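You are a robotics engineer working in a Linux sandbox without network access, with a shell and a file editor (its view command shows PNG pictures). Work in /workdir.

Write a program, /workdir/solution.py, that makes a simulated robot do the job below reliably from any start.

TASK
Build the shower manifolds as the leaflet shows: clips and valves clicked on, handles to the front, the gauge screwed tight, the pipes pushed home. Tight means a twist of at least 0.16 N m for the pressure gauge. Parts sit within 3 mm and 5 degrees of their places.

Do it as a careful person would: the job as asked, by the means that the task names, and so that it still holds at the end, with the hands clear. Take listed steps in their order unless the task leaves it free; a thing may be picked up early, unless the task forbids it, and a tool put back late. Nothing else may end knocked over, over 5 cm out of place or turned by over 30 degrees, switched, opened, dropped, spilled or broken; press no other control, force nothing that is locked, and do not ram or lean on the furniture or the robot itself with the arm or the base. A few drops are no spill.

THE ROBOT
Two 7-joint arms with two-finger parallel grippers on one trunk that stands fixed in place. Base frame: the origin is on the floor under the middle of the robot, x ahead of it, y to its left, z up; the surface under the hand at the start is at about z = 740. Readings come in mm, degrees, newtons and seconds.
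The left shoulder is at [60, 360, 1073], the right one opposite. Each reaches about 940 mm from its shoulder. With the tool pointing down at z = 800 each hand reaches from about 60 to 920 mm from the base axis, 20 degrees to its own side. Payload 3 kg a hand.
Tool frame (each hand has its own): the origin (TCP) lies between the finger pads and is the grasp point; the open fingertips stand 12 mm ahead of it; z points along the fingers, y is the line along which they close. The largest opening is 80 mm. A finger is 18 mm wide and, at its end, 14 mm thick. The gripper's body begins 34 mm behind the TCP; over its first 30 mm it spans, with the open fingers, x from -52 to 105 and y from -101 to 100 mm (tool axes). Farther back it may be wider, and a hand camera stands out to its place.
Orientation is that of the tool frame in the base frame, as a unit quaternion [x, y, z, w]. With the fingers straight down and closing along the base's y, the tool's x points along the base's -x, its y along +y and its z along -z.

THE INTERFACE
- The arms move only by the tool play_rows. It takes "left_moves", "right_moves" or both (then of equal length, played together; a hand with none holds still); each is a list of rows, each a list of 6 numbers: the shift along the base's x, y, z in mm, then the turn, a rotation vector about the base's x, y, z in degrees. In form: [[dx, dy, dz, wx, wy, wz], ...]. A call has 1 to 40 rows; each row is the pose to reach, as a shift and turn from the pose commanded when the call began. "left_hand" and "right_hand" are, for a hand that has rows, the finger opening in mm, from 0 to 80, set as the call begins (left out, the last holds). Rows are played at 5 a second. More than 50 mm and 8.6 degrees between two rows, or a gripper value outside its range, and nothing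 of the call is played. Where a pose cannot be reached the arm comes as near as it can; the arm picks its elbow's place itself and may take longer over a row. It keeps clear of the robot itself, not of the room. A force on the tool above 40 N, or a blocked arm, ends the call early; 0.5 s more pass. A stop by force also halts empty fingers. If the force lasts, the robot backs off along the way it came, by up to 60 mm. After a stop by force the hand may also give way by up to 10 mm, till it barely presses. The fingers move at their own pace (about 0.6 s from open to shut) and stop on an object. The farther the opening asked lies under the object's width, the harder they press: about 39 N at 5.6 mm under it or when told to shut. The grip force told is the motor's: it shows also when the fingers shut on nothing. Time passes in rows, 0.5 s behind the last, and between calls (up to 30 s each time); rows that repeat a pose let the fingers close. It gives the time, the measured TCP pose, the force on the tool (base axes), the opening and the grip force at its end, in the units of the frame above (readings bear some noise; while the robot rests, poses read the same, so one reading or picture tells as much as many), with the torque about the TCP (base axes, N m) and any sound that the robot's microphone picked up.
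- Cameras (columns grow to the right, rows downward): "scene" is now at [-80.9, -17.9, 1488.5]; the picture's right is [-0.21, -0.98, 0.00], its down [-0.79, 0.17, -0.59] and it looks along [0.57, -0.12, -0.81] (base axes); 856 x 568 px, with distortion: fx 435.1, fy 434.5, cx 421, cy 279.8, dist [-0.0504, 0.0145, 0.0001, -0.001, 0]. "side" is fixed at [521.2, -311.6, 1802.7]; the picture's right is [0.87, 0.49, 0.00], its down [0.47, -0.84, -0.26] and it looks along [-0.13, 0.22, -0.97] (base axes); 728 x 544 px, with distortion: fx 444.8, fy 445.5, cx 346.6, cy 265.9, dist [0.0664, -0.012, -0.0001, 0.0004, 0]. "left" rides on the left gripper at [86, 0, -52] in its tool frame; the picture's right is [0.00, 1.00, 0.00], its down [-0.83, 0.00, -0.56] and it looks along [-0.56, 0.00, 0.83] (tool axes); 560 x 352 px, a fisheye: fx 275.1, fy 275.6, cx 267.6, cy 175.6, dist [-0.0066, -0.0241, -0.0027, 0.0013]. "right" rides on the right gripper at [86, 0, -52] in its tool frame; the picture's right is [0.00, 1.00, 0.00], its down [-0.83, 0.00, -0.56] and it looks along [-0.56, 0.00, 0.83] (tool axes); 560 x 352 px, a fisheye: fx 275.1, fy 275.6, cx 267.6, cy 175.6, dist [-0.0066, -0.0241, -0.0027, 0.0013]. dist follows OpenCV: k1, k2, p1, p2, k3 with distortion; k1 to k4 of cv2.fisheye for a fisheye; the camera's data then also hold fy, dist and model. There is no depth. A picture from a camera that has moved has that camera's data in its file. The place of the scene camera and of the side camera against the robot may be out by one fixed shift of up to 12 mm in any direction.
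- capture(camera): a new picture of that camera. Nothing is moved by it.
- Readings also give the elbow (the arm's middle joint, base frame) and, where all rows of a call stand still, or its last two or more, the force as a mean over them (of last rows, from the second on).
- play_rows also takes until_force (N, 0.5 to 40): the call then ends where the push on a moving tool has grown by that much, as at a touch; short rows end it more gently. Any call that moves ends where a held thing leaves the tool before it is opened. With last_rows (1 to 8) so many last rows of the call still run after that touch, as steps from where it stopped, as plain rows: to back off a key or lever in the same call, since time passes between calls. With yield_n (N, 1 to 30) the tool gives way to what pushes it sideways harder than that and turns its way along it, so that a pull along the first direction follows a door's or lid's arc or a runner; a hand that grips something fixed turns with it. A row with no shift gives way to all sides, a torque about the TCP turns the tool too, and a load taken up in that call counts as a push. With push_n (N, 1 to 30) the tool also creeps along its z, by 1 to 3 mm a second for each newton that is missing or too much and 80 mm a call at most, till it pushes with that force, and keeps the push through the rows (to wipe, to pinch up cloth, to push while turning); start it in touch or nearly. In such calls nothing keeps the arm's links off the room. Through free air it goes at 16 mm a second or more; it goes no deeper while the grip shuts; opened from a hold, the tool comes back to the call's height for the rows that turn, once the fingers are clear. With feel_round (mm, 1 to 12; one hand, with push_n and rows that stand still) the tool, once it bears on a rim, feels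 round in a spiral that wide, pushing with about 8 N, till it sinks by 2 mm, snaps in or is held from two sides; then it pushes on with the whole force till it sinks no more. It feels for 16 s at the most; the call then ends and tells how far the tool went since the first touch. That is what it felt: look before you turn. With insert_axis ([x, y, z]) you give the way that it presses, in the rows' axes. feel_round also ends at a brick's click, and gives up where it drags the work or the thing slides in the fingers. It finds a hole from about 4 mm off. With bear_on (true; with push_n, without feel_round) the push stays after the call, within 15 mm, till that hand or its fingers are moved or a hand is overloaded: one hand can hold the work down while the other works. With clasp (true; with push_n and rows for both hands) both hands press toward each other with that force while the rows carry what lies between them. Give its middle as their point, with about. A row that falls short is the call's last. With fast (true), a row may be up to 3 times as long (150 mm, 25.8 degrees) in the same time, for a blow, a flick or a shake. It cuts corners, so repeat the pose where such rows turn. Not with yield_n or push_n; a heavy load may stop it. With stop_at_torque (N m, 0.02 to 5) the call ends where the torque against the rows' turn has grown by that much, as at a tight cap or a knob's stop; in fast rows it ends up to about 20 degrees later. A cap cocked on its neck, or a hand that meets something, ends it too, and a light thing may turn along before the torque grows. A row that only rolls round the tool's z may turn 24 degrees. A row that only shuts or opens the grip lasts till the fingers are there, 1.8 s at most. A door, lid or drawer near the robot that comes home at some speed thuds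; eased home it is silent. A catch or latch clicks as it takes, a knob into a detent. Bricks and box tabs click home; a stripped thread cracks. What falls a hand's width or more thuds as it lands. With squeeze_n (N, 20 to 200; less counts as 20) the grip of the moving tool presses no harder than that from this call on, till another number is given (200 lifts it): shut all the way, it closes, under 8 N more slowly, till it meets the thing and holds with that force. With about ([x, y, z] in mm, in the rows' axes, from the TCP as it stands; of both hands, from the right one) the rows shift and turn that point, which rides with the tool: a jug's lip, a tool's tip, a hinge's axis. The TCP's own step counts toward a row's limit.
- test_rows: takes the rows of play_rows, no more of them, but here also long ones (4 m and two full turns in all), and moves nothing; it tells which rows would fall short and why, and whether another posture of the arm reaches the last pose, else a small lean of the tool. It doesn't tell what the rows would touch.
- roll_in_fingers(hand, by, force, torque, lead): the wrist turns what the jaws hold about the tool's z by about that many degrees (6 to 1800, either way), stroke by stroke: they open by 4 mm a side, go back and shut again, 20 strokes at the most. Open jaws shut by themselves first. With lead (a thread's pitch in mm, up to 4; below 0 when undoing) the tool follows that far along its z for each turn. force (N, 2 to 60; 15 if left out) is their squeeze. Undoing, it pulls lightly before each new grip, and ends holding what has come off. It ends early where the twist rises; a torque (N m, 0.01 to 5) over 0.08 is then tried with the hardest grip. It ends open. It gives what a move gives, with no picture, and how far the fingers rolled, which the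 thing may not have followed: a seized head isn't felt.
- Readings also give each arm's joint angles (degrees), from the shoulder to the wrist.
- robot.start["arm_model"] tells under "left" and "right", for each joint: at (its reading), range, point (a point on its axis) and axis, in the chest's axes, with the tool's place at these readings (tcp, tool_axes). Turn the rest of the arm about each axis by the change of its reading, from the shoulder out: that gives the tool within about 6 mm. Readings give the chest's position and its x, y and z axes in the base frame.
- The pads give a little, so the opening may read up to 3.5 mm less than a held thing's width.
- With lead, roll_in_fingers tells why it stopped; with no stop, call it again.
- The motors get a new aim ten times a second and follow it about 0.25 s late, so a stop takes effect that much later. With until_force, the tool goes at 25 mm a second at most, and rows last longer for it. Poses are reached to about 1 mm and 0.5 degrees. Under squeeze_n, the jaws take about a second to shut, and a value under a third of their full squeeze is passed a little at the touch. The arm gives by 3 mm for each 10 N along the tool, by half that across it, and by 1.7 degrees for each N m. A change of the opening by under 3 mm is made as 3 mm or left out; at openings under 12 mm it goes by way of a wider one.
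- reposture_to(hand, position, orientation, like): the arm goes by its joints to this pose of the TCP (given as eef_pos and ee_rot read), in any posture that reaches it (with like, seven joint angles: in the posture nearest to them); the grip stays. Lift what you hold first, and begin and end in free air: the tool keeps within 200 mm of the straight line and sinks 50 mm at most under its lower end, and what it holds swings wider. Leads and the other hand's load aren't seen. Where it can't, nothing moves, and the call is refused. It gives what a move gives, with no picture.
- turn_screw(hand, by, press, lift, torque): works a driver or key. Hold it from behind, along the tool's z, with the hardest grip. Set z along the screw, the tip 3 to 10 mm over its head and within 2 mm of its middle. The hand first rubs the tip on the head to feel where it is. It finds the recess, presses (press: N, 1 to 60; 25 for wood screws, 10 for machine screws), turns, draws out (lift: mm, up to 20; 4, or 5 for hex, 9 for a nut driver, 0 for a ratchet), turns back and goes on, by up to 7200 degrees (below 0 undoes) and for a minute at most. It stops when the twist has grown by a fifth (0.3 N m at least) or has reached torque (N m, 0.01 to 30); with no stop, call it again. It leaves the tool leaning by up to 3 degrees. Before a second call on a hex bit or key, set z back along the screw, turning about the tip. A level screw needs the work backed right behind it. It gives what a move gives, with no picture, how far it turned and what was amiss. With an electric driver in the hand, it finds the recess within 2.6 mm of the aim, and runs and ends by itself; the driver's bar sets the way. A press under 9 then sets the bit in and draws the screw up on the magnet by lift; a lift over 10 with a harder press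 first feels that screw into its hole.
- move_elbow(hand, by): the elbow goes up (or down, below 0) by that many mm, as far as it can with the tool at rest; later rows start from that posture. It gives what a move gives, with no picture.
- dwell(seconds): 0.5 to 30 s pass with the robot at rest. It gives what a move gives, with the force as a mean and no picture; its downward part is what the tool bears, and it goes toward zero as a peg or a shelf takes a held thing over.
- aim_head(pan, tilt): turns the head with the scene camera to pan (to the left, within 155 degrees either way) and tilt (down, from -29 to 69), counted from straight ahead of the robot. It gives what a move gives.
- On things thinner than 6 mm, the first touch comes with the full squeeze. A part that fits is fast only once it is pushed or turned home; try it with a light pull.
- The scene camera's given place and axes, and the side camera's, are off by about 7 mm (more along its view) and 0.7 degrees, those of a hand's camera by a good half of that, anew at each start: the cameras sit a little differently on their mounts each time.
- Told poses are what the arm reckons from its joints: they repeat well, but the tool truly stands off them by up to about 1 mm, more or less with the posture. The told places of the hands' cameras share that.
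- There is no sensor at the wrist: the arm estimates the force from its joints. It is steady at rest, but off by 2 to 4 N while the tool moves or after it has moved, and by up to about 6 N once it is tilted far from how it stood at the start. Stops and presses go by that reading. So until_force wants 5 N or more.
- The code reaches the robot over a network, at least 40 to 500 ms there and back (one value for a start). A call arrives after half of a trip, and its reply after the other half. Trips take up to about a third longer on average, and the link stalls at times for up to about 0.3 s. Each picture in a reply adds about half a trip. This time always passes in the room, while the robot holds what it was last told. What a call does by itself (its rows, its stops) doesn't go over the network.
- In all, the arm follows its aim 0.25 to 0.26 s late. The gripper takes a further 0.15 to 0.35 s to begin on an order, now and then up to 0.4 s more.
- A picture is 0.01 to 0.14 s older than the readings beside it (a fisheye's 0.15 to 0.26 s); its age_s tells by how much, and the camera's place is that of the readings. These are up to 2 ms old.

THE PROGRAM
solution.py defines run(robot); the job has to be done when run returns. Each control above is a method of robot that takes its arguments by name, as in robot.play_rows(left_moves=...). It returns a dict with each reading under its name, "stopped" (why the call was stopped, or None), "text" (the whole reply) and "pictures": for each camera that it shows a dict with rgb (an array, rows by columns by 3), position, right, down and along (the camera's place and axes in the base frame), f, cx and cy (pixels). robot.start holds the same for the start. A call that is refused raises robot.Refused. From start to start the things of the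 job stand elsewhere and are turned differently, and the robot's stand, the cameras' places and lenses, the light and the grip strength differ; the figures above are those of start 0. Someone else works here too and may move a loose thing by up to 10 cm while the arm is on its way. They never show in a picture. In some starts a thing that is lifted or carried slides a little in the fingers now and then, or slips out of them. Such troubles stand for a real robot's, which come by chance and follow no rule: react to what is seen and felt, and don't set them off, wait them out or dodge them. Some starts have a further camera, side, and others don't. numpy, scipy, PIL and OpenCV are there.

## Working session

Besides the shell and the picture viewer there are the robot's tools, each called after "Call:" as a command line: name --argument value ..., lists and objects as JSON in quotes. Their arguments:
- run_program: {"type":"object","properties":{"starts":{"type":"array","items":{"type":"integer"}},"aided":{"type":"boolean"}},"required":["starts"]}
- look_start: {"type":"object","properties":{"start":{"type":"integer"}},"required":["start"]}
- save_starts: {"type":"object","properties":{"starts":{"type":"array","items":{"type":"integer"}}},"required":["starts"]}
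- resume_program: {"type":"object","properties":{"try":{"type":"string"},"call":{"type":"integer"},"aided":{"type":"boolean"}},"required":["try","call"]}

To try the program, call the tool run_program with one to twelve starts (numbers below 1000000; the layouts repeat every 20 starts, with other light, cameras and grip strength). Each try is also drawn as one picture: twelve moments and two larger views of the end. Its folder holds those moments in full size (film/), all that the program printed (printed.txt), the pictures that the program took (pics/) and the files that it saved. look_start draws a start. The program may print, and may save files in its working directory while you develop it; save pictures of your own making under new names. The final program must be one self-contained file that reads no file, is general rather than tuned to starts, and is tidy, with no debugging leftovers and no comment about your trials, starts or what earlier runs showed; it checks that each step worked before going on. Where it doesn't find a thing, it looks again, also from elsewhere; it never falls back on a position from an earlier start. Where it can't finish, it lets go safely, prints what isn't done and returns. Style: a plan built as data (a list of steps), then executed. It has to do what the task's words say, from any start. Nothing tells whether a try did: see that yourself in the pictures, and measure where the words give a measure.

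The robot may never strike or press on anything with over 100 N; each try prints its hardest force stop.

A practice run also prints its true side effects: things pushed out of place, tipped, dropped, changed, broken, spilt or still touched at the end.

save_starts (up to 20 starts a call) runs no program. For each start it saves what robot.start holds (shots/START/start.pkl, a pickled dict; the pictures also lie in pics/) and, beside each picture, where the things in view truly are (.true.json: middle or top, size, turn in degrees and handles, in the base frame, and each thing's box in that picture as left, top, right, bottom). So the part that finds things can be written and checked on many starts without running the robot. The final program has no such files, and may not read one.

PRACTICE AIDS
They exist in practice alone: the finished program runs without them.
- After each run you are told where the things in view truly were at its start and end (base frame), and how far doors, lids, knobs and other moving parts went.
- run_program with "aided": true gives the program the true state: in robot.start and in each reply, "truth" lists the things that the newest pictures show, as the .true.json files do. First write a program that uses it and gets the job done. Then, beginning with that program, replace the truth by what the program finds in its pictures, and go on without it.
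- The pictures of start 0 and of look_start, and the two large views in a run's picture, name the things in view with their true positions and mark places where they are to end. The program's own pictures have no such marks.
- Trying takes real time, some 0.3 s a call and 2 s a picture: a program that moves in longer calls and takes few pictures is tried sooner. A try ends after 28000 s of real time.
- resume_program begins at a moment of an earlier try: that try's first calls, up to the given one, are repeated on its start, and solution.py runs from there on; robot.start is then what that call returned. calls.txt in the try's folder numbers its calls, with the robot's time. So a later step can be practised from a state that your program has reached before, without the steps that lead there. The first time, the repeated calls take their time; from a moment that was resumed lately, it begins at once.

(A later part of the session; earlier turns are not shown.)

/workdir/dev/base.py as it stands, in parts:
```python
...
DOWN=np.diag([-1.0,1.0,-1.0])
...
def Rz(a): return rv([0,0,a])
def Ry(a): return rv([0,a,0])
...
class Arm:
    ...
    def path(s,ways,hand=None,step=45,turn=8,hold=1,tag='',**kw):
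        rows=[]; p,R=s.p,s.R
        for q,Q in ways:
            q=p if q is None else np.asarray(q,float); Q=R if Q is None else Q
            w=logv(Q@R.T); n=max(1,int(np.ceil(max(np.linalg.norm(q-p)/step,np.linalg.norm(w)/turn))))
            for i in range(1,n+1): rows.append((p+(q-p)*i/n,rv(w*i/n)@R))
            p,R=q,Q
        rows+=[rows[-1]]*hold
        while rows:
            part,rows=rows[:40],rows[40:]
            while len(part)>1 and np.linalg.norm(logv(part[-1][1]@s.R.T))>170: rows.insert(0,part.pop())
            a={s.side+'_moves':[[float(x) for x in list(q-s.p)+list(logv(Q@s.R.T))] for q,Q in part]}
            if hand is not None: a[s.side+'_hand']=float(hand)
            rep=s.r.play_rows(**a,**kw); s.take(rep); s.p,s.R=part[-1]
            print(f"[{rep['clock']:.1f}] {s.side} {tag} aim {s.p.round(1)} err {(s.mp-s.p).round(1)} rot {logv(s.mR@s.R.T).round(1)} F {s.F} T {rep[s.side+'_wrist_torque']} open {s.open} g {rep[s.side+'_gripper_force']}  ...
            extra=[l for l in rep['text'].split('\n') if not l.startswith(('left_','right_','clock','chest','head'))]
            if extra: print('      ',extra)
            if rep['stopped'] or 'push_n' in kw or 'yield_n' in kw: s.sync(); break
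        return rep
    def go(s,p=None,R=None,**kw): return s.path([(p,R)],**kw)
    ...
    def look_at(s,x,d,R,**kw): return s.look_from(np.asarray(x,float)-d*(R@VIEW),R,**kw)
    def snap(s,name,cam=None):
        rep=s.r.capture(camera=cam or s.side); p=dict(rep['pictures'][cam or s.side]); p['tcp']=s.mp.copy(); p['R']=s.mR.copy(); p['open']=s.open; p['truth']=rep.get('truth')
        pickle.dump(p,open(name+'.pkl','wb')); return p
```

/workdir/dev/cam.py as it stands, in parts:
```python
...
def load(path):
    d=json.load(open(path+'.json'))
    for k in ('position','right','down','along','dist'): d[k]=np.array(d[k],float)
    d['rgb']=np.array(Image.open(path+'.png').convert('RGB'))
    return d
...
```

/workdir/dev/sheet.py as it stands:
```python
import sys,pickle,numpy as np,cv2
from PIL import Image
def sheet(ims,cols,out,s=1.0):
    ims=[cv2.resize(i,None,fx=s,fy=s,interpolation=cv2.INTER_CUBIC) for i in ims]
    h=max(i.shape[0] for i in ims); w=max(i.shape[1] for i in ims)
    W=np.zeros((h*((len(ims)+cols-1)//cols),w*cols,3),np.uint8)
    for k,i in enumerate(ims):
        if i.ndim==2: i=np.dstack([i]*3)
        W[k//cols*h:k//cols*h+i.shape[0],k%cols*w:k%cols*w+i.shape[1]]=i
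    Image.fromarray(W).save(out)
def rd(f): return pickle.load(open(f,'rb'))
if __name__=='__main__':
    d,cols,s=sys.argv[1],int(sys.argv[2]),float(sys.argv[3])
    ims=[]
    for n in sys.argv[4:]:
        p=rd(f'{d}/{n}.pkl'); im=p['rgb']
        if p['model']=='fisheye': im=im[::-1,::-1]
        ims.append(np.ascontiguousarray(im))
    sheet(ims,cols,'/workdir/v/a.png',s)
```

View /workdir/v/b.png

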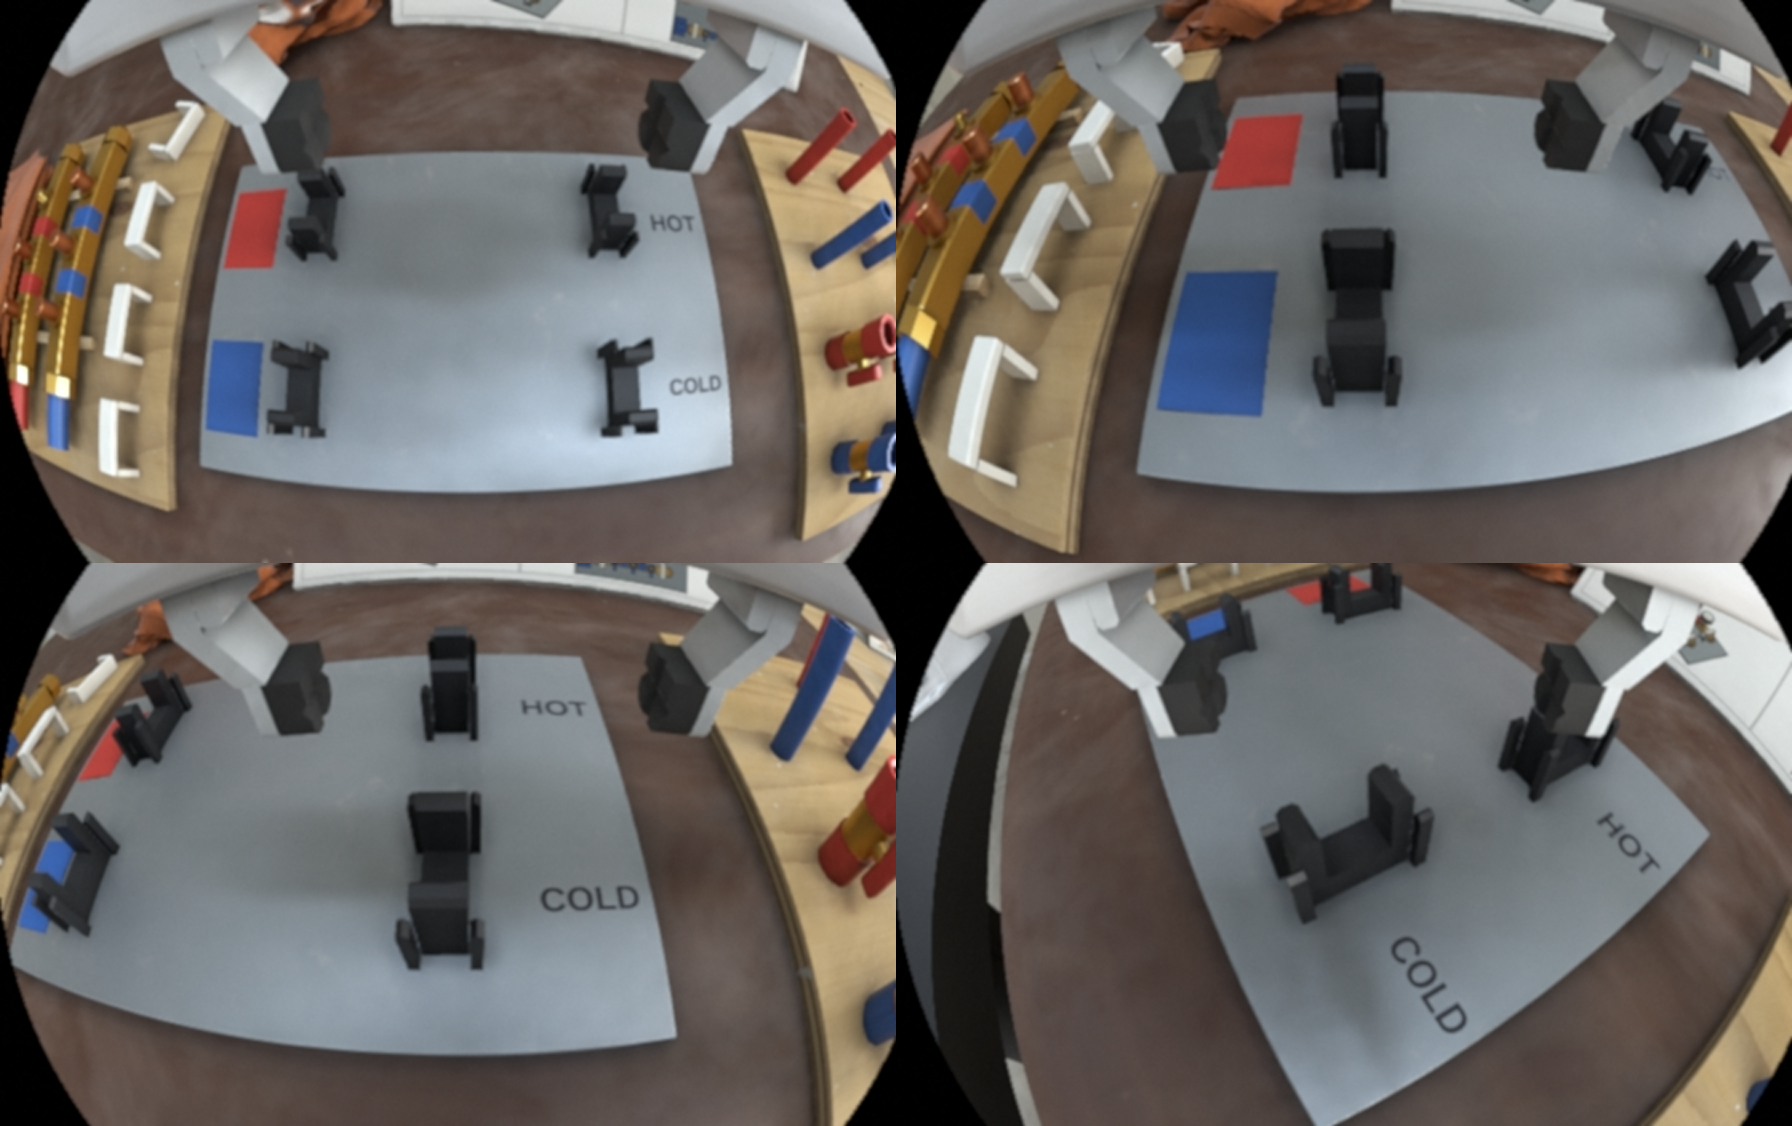

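View /workdir/v/c.png

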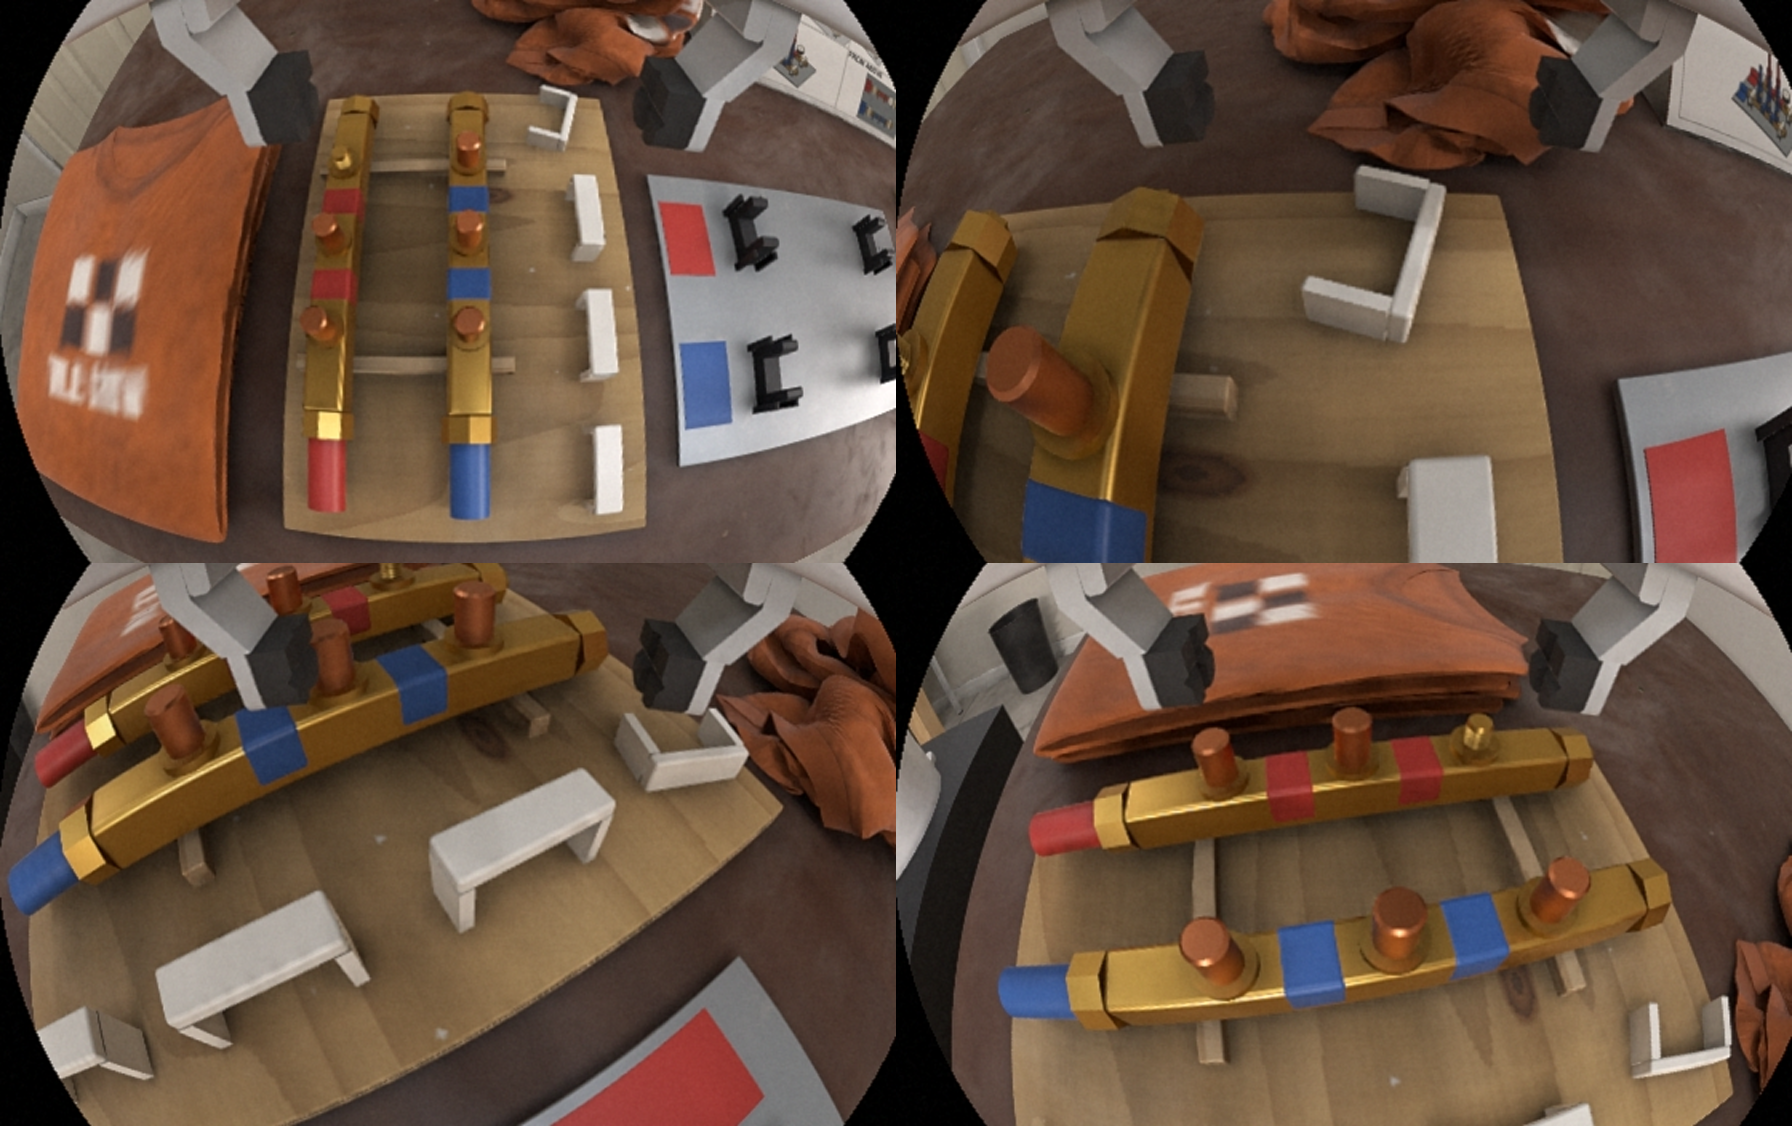

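View /workdir/v/a.png

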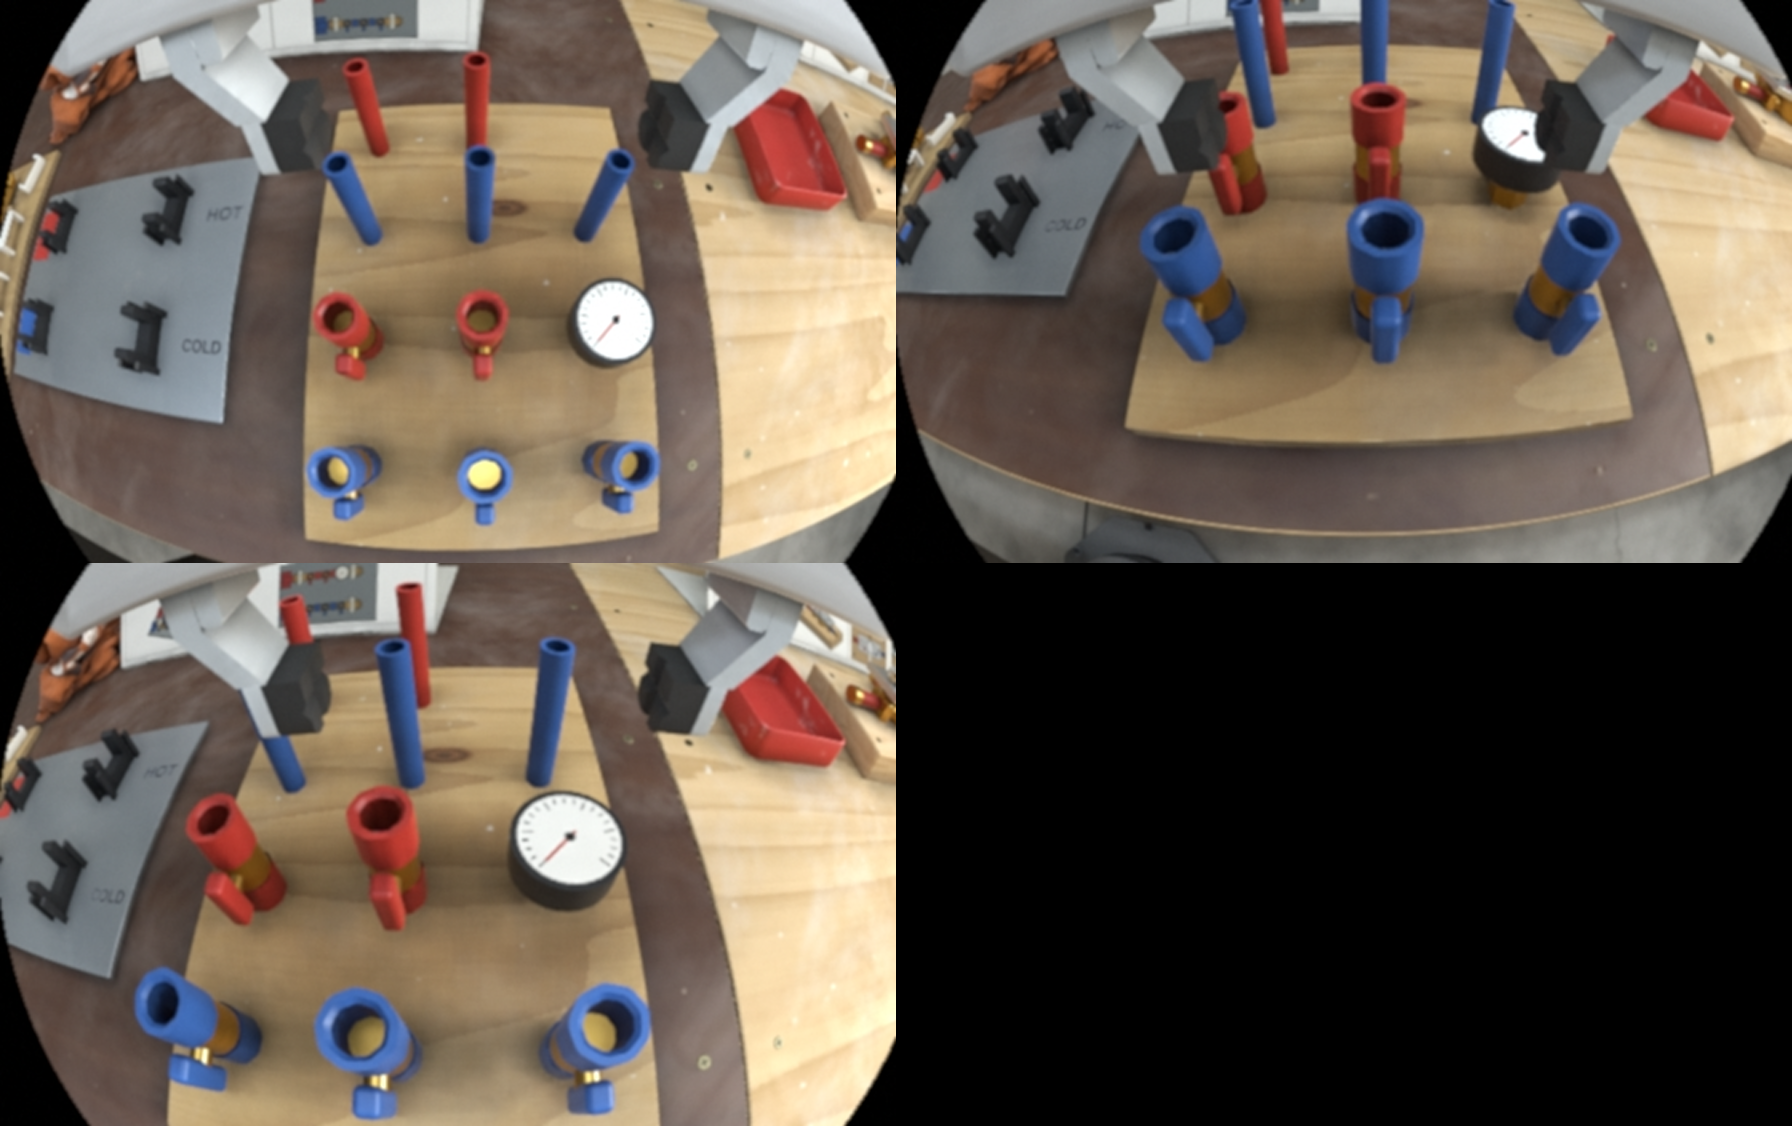

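```bash
cd /workdir; python3 -c "
import pickle
for n in ['plate0','tray2']:
    p=pickle.load(open(f'runs/002_start0/{n}.pkl','rb')); t=p['truth']; print(type(t), [x['name'] for x in (t if isinstance(t,list) else t['things'])]); print(p['age_s'])
"
cat > dev/e2.py <<'EOF'
def run(robot):
    L=Arm(robot,'left',None); A=Arm(robot,'right',None)
    A.go([480,-200,1000],DOWN,hand=30)
    L.go([480,200,1050],DOWN)
    # left camera looks at the right hand from its side (along -y), tool tilted
    R=Rz(-90)@Ry(-56)@DOWN
    L.look_at([480,-200,1050],330,R,hold=2); L.snap('g0')
    A.go(None,Rz(-90)@DOWN,hold=2); L.snap('g1')
    L.look_at([480,-200,1010],190,R,hold=2); L.snap('g2')
    A.go(None,None,hand=0,hold=5); L.snap('g3'); A.snap('g4')
    L.look_at([480,-200,1050],330,R,hold=2)
    A.go(None,Rz(90)@DOWN,hand=80,hold=2); L.snap('g5')
EOF
cat dev/base.py dev/e2.py > solution.py
```

```text
<class 'list'> ['hot manifold', 'red pipe tail', 'red pipe tail', 'cold manifold', 'blue pipe tail', 'blue pipe tail', 'blue pipe tail', 'red push-fit valve', 'red push-fit valve', 'blue push-fit valve', 'blue push-fit valve', 'blue push-fit valve', 'saddle clip', 'saddle clip', 'saddle clip', 'saddle clip']
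0.195
<class 'list'> ['hot manifold', 'red pipe tail', 'red pipe tail', 'cold manifold', 'blue pipe tail', 'blue pipe tail', 'blue pipe tail', 'red push-fit valve', 'red push-fit valve', 'blue push-fit valve', 'blue push-fit valve', 'blue push-fit valve', 'saddle clip', 'saddle clip', 'saddle clip', 'saddle clip']
0.197
```

Call:
run_program --starts '[0]'

```text
start 0: the program ran to its end; ended at 26 s after 15 calls; force stops 0; side effects: none; picture: runs/003_start0/film.png
truly, at the start (base frame, mm): hot manifold middle [460.0, 282.0, 785.0], turned 1.0 degrees; red pipe tail middle [553.0, -386.0, 797.0], turned -90.0 degrees; red pipe tail middle [553.0, -461.0, 797.0], turned -90.0 degrees; cold manifold middle [461.0, 201.0, 785.0], turned 1.0 degrees; blue pipe tail middle [478.0, -386.0, 797.0], turned -90.0 degrees; blue pipe tail middle [478.0, -461.0, 797.0], turned -90.0 degrees; blue pipe tail middle [479.0, -536.0, 797.0], turned -90.0 degrees; red push-fit valve middle [395.0, -387.0, 784.0], turned -90.0 degrees; red push-fit valve middle [395.0, -462.0, 784.0], turned -90.0 degrees; blue push-fit valve middle [315.0, -388.0, 784.0], turned -90.0 degrees; blue push-fit valve middle [315.0, -463.0, 784.0], turned -90.0 degrees; blue push-fit valve middle [316.0, -538.0, 784.0], turned -90.0 degrees; saddle clip middle [347.0, 122.0, 767.0], turned -89.0 degrees; saddle clip middle [427.0, 123.0, 767.0], turned -89.0 degrees; saddle clip middle [507.0, 124.0, 767.0], turned -89.0 degrees; saddle clip middle [599.0, 136.0, 760.0], turned -123.0 degrees
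truly, at the end (base frame, mm): hot manifold middle [460.0, 282.0, 785.0], turned 1.0 degrees; red pipe tail middle [553.0, -386.0, 797.0], turned -90.0 degrees; red pipe tail middle [553.0, -461.0, 797.0], turned -90.0 degrees; cold manifold middle [461.0, 201.0, 785.0], turned 1.0 degrees; blue pipe tail middle [478.0, -386.0, 797.0], turned -90.0 degrees; blue pipe tail middle [478.0, -461.0, 797.0], turned -90.0 degrees; blue pipe tail middle [479.0, -536.0, 797.0], turned -90.0 degrees; red push-fit valve middle [395.0, -387.0, 784.0], turned -90.0 degrees; red push-fit valve middle [395.0, -462.0, 784.0], turned -90.0 degrees; blue push-fit valve middle [315.0, -388.0, 784.0], turned -90.0 degrees; blue push-fit valve middle [315.0, -463.0, 784.0], turned -90.0 degrees; blue push-fit valve middle [316.0, -538.0, 784.0], turned -90.0 degrees; saddle clip middle [347.0, 122.0, 767.0], turned -89.0 degrees; saddle clip middle [427.0, 123.0, 767.0], turned -89.0 degrees; saddle clip middle [507.0, 124.0, 767.0], turned -89.0 degrees; saddle clip middle [599.0, 136.0, 760.0], turned -123.0 degrees
[1.8] right  aim [ 480. -200. 1000.] err [-0.4 -0.4  0.4] rot [ 0.   0.1 -0.1] F [-0.5 -0.4  0.7] T [0.0, 0.0, 0.07] open 29.4 g 0.0 stop None pics []
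       ["right joints allow a turn about the tool's z of: [100.0, -230.0]"]
[3.7] left  aim [ 480.  200. 1050.] err [-0.4 -0.5  0. ] rot [-0.1 -0.1  0.1] F [-0.1 -0.4 -0.7] T [-0.11, -0.03, -0.13] open 80.0 g 0.1 stop None pics []
       ["left joints allow a turn about the tool's z of: [240.0, -100.0]"]
[7.5] left  aim [ 480.    38.8 1091. ] err [-0.2  0.   0.4] rot [-0.4 -0.  -0.1] F [-0.4  0.3 -1.1] T [-0.14, -0.03, -0.01] open 80.0 g 0.1 stop None pics []
       ["left joints allow a turn about the tool's z of: [100.0, -230.0]"]
[11.3] right  aim [ 480. -200. 1000.] err [-0.1  0.   0.5] rot [-0.2  0.1  0.2] F [ 0.9 -0.7 -0.5] T [-0.07, 0.16, 0.12] open 29.4 g 0.0 stop None pics []
       ["right joints allow a turn about the tool's z of: [10.0, -320.0]"]
[13.6] left  aim [ 480.  -101.2 1051.5] err [-0.9 -0.5 -0. ] rot [-0.3  0.  -0.1] F [ 0.5 -0.6 -0.6] T [-0.16, -0.08, 0.08] open 80.0 g 0.0 stop None pics []
       ["left joints allow a turn about the tool's z of: [90.0, -230.0]"]
[16.3] right  aim [ 480. -200. 1000.] err [-0.1 -0.1  0.5] rot [-0.2  0.1  0.2] F [-0.3  0.2 -0.3] T [-0.19, -0.02, 0.08] open 0.0 g 30.1 stop None pics []
       ["right joints allow a turn about the tool's z of: [10.0, -320.0]"]
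[18.9] left  aim [ 480.    38.8 1091. ] err [-0.4 -0.7 -0.2] rot [-0.3  0.  -0.1] F [-0.2 -0.7 -0.7] T [0.0, -0.03, 0.1] open 80.0 g 0.1 stop None pics []
       ["left joints allow a turn about the tool's z of: [100.0, -230.0]"]
[23.9] right  aim [ 480. -200. 1000.] err [-0.2  0.1  0.3] rot [ 0.1 -0.1  0.1] F [ 0.2 -1.   0.7] T [0.11, -0.04, 0.01] open 79.8 g 0.1 stop None pics []
       ["right joints allow a turn about the tool's z of: [180.0, -160.0]"]
[25.4] right  aim [ 480. -200. 1000.] err [-0.1  0.1  0.2] rot [ 0.1 -0.1 -0.2] F [-0.2 -0.6  0. ] T [-0.01, 0.02, 0.02] open 79.8 g 0.1 stop None pics []
       ["right joints allow a turn about the tool's z of: [190.0, -140.0]"]
```

```bash
cd /workdir; python3 dev/sheet.py runs/003_start0 3 1.1 g0 g1 g2 g3 g4 g5
```

```text
(no output)
```

View /workdir/v/a.png

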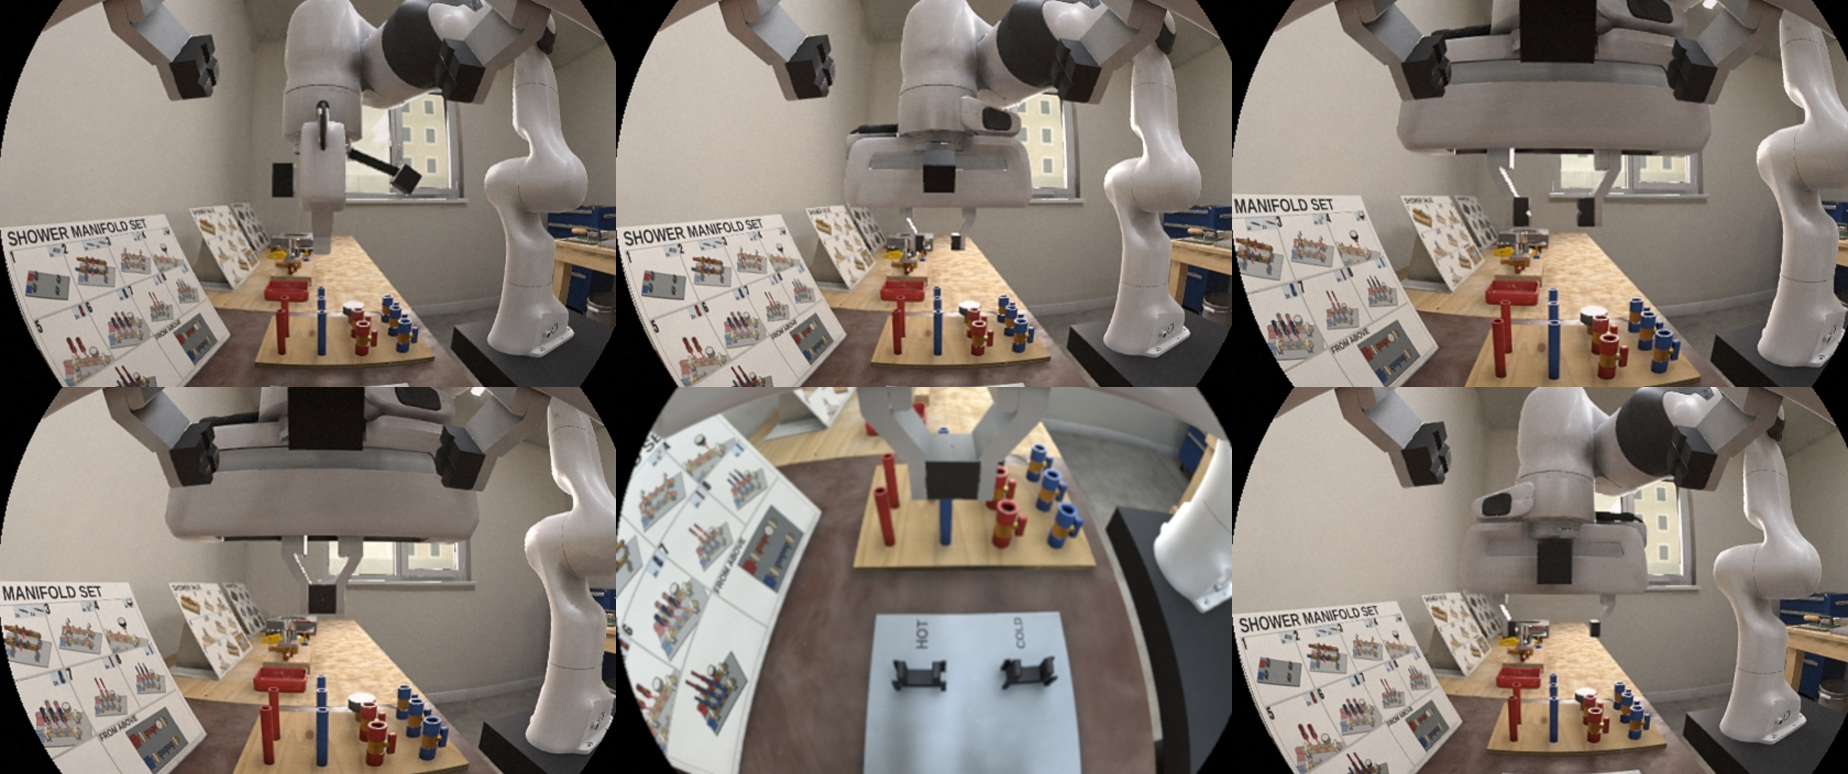

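View /workdir/runs/003_start0/film.png

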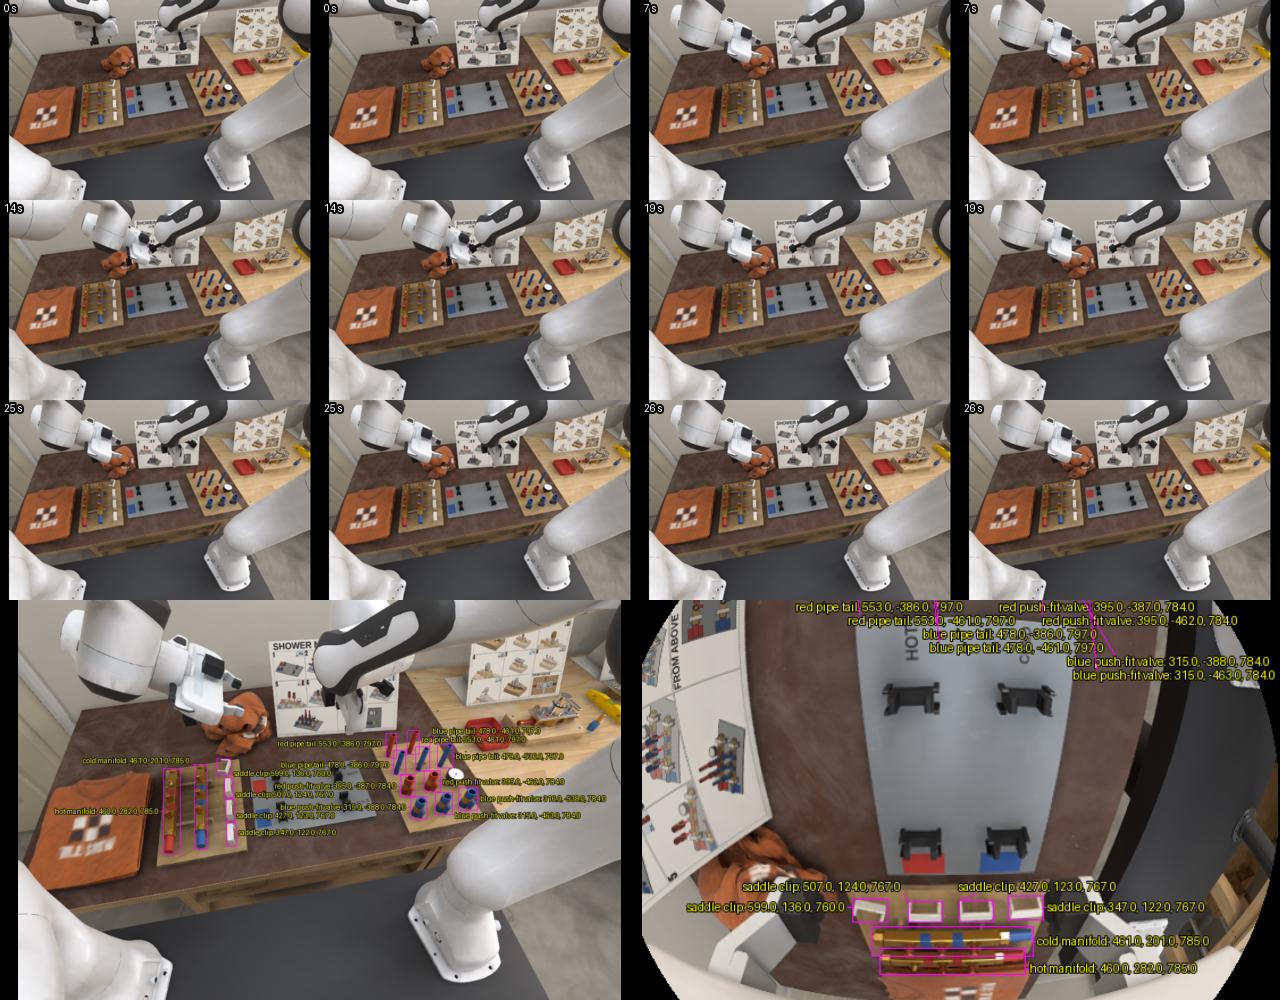

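```bash
cd /workdir; python3 - <<'EOF'
s=open('dev/base.py').read()
s=s.replace("DOWN=np","LOG=open('log.txt','w')\ndef log(*a): print(*a,file=LOG,flush=True)\nDOWN=np",1).replace("            print(f\"[","            log(f\"[").replace("print('      ',extra)","log('      ',extra)").replace("'clock','chest','head')","'clock','chest','head','left joints','right joints')")
open('dev/base.py','w').write(s)
EOF
cat > dev/e3.py <<'EOF'
def run(robot):
    L=Arm(robot,'left',None); A=Arm(robot,'right',None)
    T=robot.start['truth']
    c=np.array([t for t in T if t['name']=='cold manifold'][0]['centre'])
    P=np.array([c[0]-3,c[1]-322,745])
    def views(a,name,lst):
        for k,(off,d,yaw,tilt) in enumerate(lst):
            a.look_at(P+off,d,Rz(yaw)@Ry(tilt)@DOWN,hold=2); a.snap(f'{name}{k}')
    L.go([450,450,1020],DOWN)
    views(A,'rp',[((0,0,0),260,0,15),((0,50,0),190,0,0),((0,0,0),230,50,10),((0,60,0),200,90,0),((0,0,0),260,90,25),((0,0,0),230,-50,10),((-60,-95,10),130,90,0),((-60,-95,10),130,45,0),((-60,-95,10),130,0,0),((-60,-95,10),130,0,30)])
    A.go([450,-300,1020],DOWN)
    views(A,'rt',[((-20,-340,30),300,0,25),((-20,-340,30),300,45,20),((-20,-340,30),300,90,15),((-20,-340,30),260,0,0),((-60,-340,30),220,-30,0),((-60,-416,40),170,-20,-10),((-60,-416,40),170,20,10),((-145,-340,40),170,30,0),((-145,-340,40),190,75,0)])
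    A.go([450,-300,1020],DOWN)
    A.go([450,-550,1020],DOWN)
    views(L,'lt',[((0,310,20),300,0,25),((0,310,20),300,-45,20),((0,310,20),260,-90,10),((0,310,20),260,0,0),((-60,245,20),170,-90,0),((60,245,20),170,-45,0),((60,360,30),170,45,0),((0,360,30),190,90,-10)])
    L.go([450,100,1020],DOWN)
    views(L,'lp',[((0,0,0),260,0,15),((0,50,0),190,0,0),((0,0,0),230,-50,10),((0,60,0),200,-90,0),((0,0,0),260,-90,25),((0,0,0),230,40,10),((-60,95,10),130,-90,-10)])
EOF
cat dev/base.py dev/e3.py > solution.py
```

```text
(no output)
```

Call:
run_program --starts '[7,15]' --aided true

```text
start 7: the program ran to its end; ended at 125 s after 73 calls; force stops 0; side effects: none; picture: runs/004_start7/film.png
truly, at the start (base frame, mm): hot manifold middle [445.0, 280.0, 785.0], turned 0.0 degrees; red pipe tail middle [534.0, -383.0, 797.0], turned -89.0 degrees; red pipe tail middle [535.0, -458.0, 797.0], turned -89.0 degrees; cold manifold middle [445.0, 199.0, 785.0], turned 0.0 degrees; blue pipe tail middle [459.0, -384.0, 797.0], turned -89.0 degrees; blue pipe tail middle [460.0, -459.0, 797.0], turned -89.0 degrees; blue pipe tail middle [462.0, -534.0, 797.0], turned -89.0 degrees; red push-fit valve middle [376.0, -386.0, 784.0], turned -89.0 degrees; red push-fit valve middle [386.0, -487.0, 764.0], turned 86.0 degrees; blue push-fit valve middle [325.0, -411.0, 763.0], turned -57.0 degrees; blue push-fit valve middle [298.0, -462.0, 784.0], turned -89.0 degrees; blue push-fit valve middle [299.0, -537.0, 784.0], turned -89.0 degrees; saddle clip middle [350.0, 132.0, 760.0], turned -113.0 degrees; saddle clip middle [426.0, 117.0, 760.0], turned -10.0 degrees; saddle clip middle [489.0, 141.0, 760.0], turned -173.0 degrees; saddle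 clip middle [571.0, 123.0, 767.0], turned -90.0 degrees
truly, at the end (base frame, mm): hot manifold middle [445.0, 280.0, 785.0], turned 0.0 degrees; red pipe tail middle [534.0, -383.0, 797.0], turned -89.0 degrees; red pipe tail middle [535.0, -458.0, 797.0], turned -89.0 degrees; cold manifold middle [445.0, 199.0, 785.0], turned 0.0 degrees; blue pipe tail middle [459.0, -384.0, 797.0], turned -89.0 degrees; blue pipe tail middle [460.0, -459.0, 797.0], turned -89.0 degrees; blue pipe tail middle [462.0, -534.0, 797.0], turned -89.0 degrees; red push-fit valve middle [376.0, -386.0, 784.0], turned -89.0 degrees; red push-fit valve middle [386.0, -487.0, 764.0], turned 86.0 degrees; blue push-fit valve middle [325.0, -411.0, 763.0], turned -57.0 degrees; blue push-fit valve middle [298.0, -462.0, 784.0], turned -89.0 degrees; blue push-fit valve middle [299.0, -537.0, 784.0], turned -89.0 degrees; saddle clip middle [350.0, 132.0, 760.0], turned -113.0 degrees; saddle clip middle [426.0, 117.0, 760.0], turned -10.0 degrees; saddle clip middle [489.0, 141.0, 760.0], turned -173.0 degrees; saddle clip middle [571.0, 123.0, 767.0], turned -90.0 degrees

start 15: the program ran to its end; ended at 116 s after 73 calls; force stops 0; side effects: none; picture: runs/004_start15/film.png
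truly, at the start (base frame, mm): hot manifold middle [531.0, 328.0, 785.0], turned -2.0 degrees; red pipe tail middle [649.0, -305.0, 797.0], turned -88.0 degrees; red pipe tail middle [652.0, -380.0, 797.0], turned -88.0 degrees; cold manifold middle [528.0, 247.0, 785.0], turned -2.0 degrees; blue pipe tail middle [574.0, -308.0, 797.0], turned -88.0 degrees; blue pipe tail middle [577.0, -383.0, 797.0], turned -88.0 degrees; blue pipe tail middle [579.0, -458.0, 797.0], turned -88.0 degrees; red push-fit valve middle [491.0, -311.0, 784.0], turned -88.0 degrees; red push-fit valve middle [494.0, -386.0, 784.0], turned -88.0 degrees; blue push-fit valve middle [411.0, -314.0, 784.0], turned -88.0 degrees; blue push-fit valve middle [424.0, -415.0, 764.0], turned 107.0 degrees; blue push-fit valve middle [417.0, -464.0, 784.0], turned -88.0 degrees; saddle clip middle [428.0, 166.0, 760.0], turned 18.0 degrees; saddle clip middle [490.0, 172.0, 767.0], turned -92.0 degrees; saddle clip middle [570.0, 168.0, 767.0], turned -92.0 degrees; saddle clip middle [635.0, 165.0, 760.0], turned 69.0 degrees
truly, at the end (base frame, mm): hot manifold middle [531.0, 328.0, 785.0], turned -2.0 degrees; red pipe tail middle [649.0, -305.0, 797.0], turned -88.0 degrees; red pipe tail middle [652.0, -380.0, 797.0], turned -88.0 degrees; cold manifold middle [528.0, 247.0, 785.0], turned -2.0 degrees; blue pipe tail middle [574.0, -308.0, 797.0], turned -88.0 degrees; blue pipe tail middle [577.0, -383.0, 797.0], turned -88.0 degrees; blue pipe tail middle [579.0, -458.0, 797.0], turned -88.0 degrees; red push-fit valve middle [491.0, -311.0, 784.0], turned -88.0 degrees; red push-fit valve middle [494.0, -386.0, 784.0], turned -88.0 degrees; blue push-fit valve middle [411.0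, -314.0, 784.0], turned -88.0 degrees; blue push-fit valve middle [424.0, -415.0, 764.0], turned 107.0 degrees; blue push-fit valve middle [417.0, -464.0, 784.0], turned -88.0 degrees; saddle clip middle [428.0, 166.0, 760.0], turned 18.0 degrees; saddle clip middle [490.0, 172.0, 767.0], turned -92.0 degrees; saddle clip middle [570.0, 168.0, 767.0], turned -92.0 degrees; saddle clip middle [635.0, 165.0, 760.0], turned 69.0 degrees
```

```bash
cd /workdir; grep -v '^\[' runs/004_start7/log.txt | cut -c1-250| head; python3 dev/sheet.py runs/004_start7 3 1.1 rt0 rt2 rt6 rt7 rt8 lt0 rp6 rp9 lt4
```

```text
       ['right hand out of reach, approached as far as the arm can: row 3 (row 3: joint 4 at its end (1 is at the shoulder); short by 8.0 mm and 1.0 degrees)']
       ['left hand out of reach, approached as far as the arm can: row 6 (row 6: joint 1 at its end (1 is at the shoulder); short by 24.0 mm and 1.0 degrees)']
       ['left hand out of reach, approached as far as the arm can: row 7 (row 7: joint 1 at its end (1 is at the shoulder); short by 4.0 mm and 4.0 degrees)']
       ['left hand out of reach, approached as far as the arm can: row 3 (row 3: joint 1 at its end (1 is at the shoulder); short by 26.0 mm and 6.0 degrees)']
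       ['left hand out of reach, approached as far as the arm can: row 16 (row 16: joint 1, 7 at its end (1 is at the shoulder); short by 2.0 mm and 6.0 degrees)']
```

View /workdir/v/a.png

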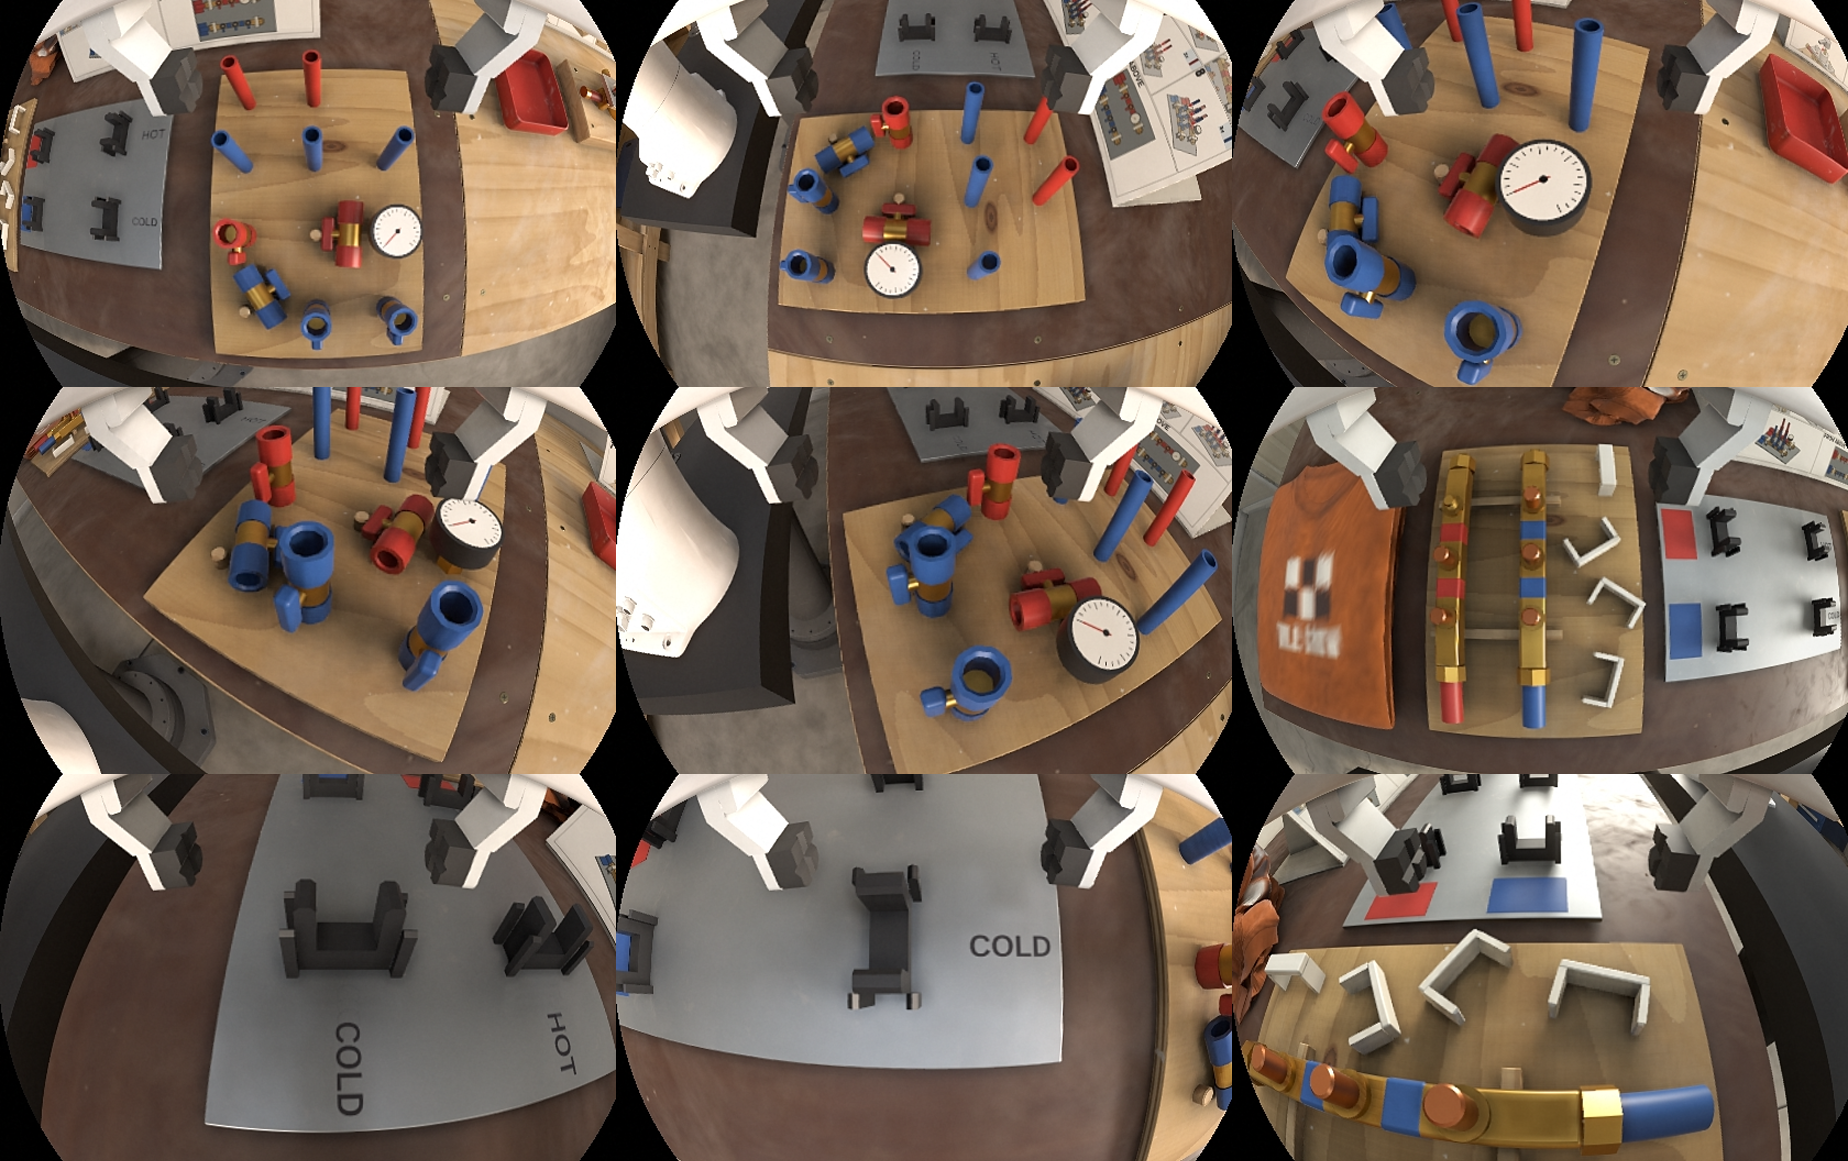

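```bash
cd /workdir/dev; python3 -c "
from sheet import *
def crop(f,x,y,w,h,s,g=1.0):
    im=rd(f)['rgb'][::-1,::-1][y:y+h,x:x+w]
    im=(255*(im/255.)**g).astype(np.uint8)
    return cv2.resize(im,None,fx=s,fy=s,interpolation=cv2.INTER_CUBIC)
a='../runs/004_start7/'
ims=[crop('../runs/003_start0/g0.pkl',100,0,120,100,5,0.6),crop('../runs/003_start0/g2.pkl',215,120,150,100,4,0.6),crop(a+'rp6.pkl',240,80,150,120,4,0.5),crop(a+'rp9.pkl',180,70,150,150,3.5,0.5),crop(a+'rt2.pkl',205,160,100,85,6,0.8),crop(a+'rt8.pkl',290,40,120,100,5,0.8)]
sheet(ims,3,'../v/a.png')
"
```

```text
(no output)
```

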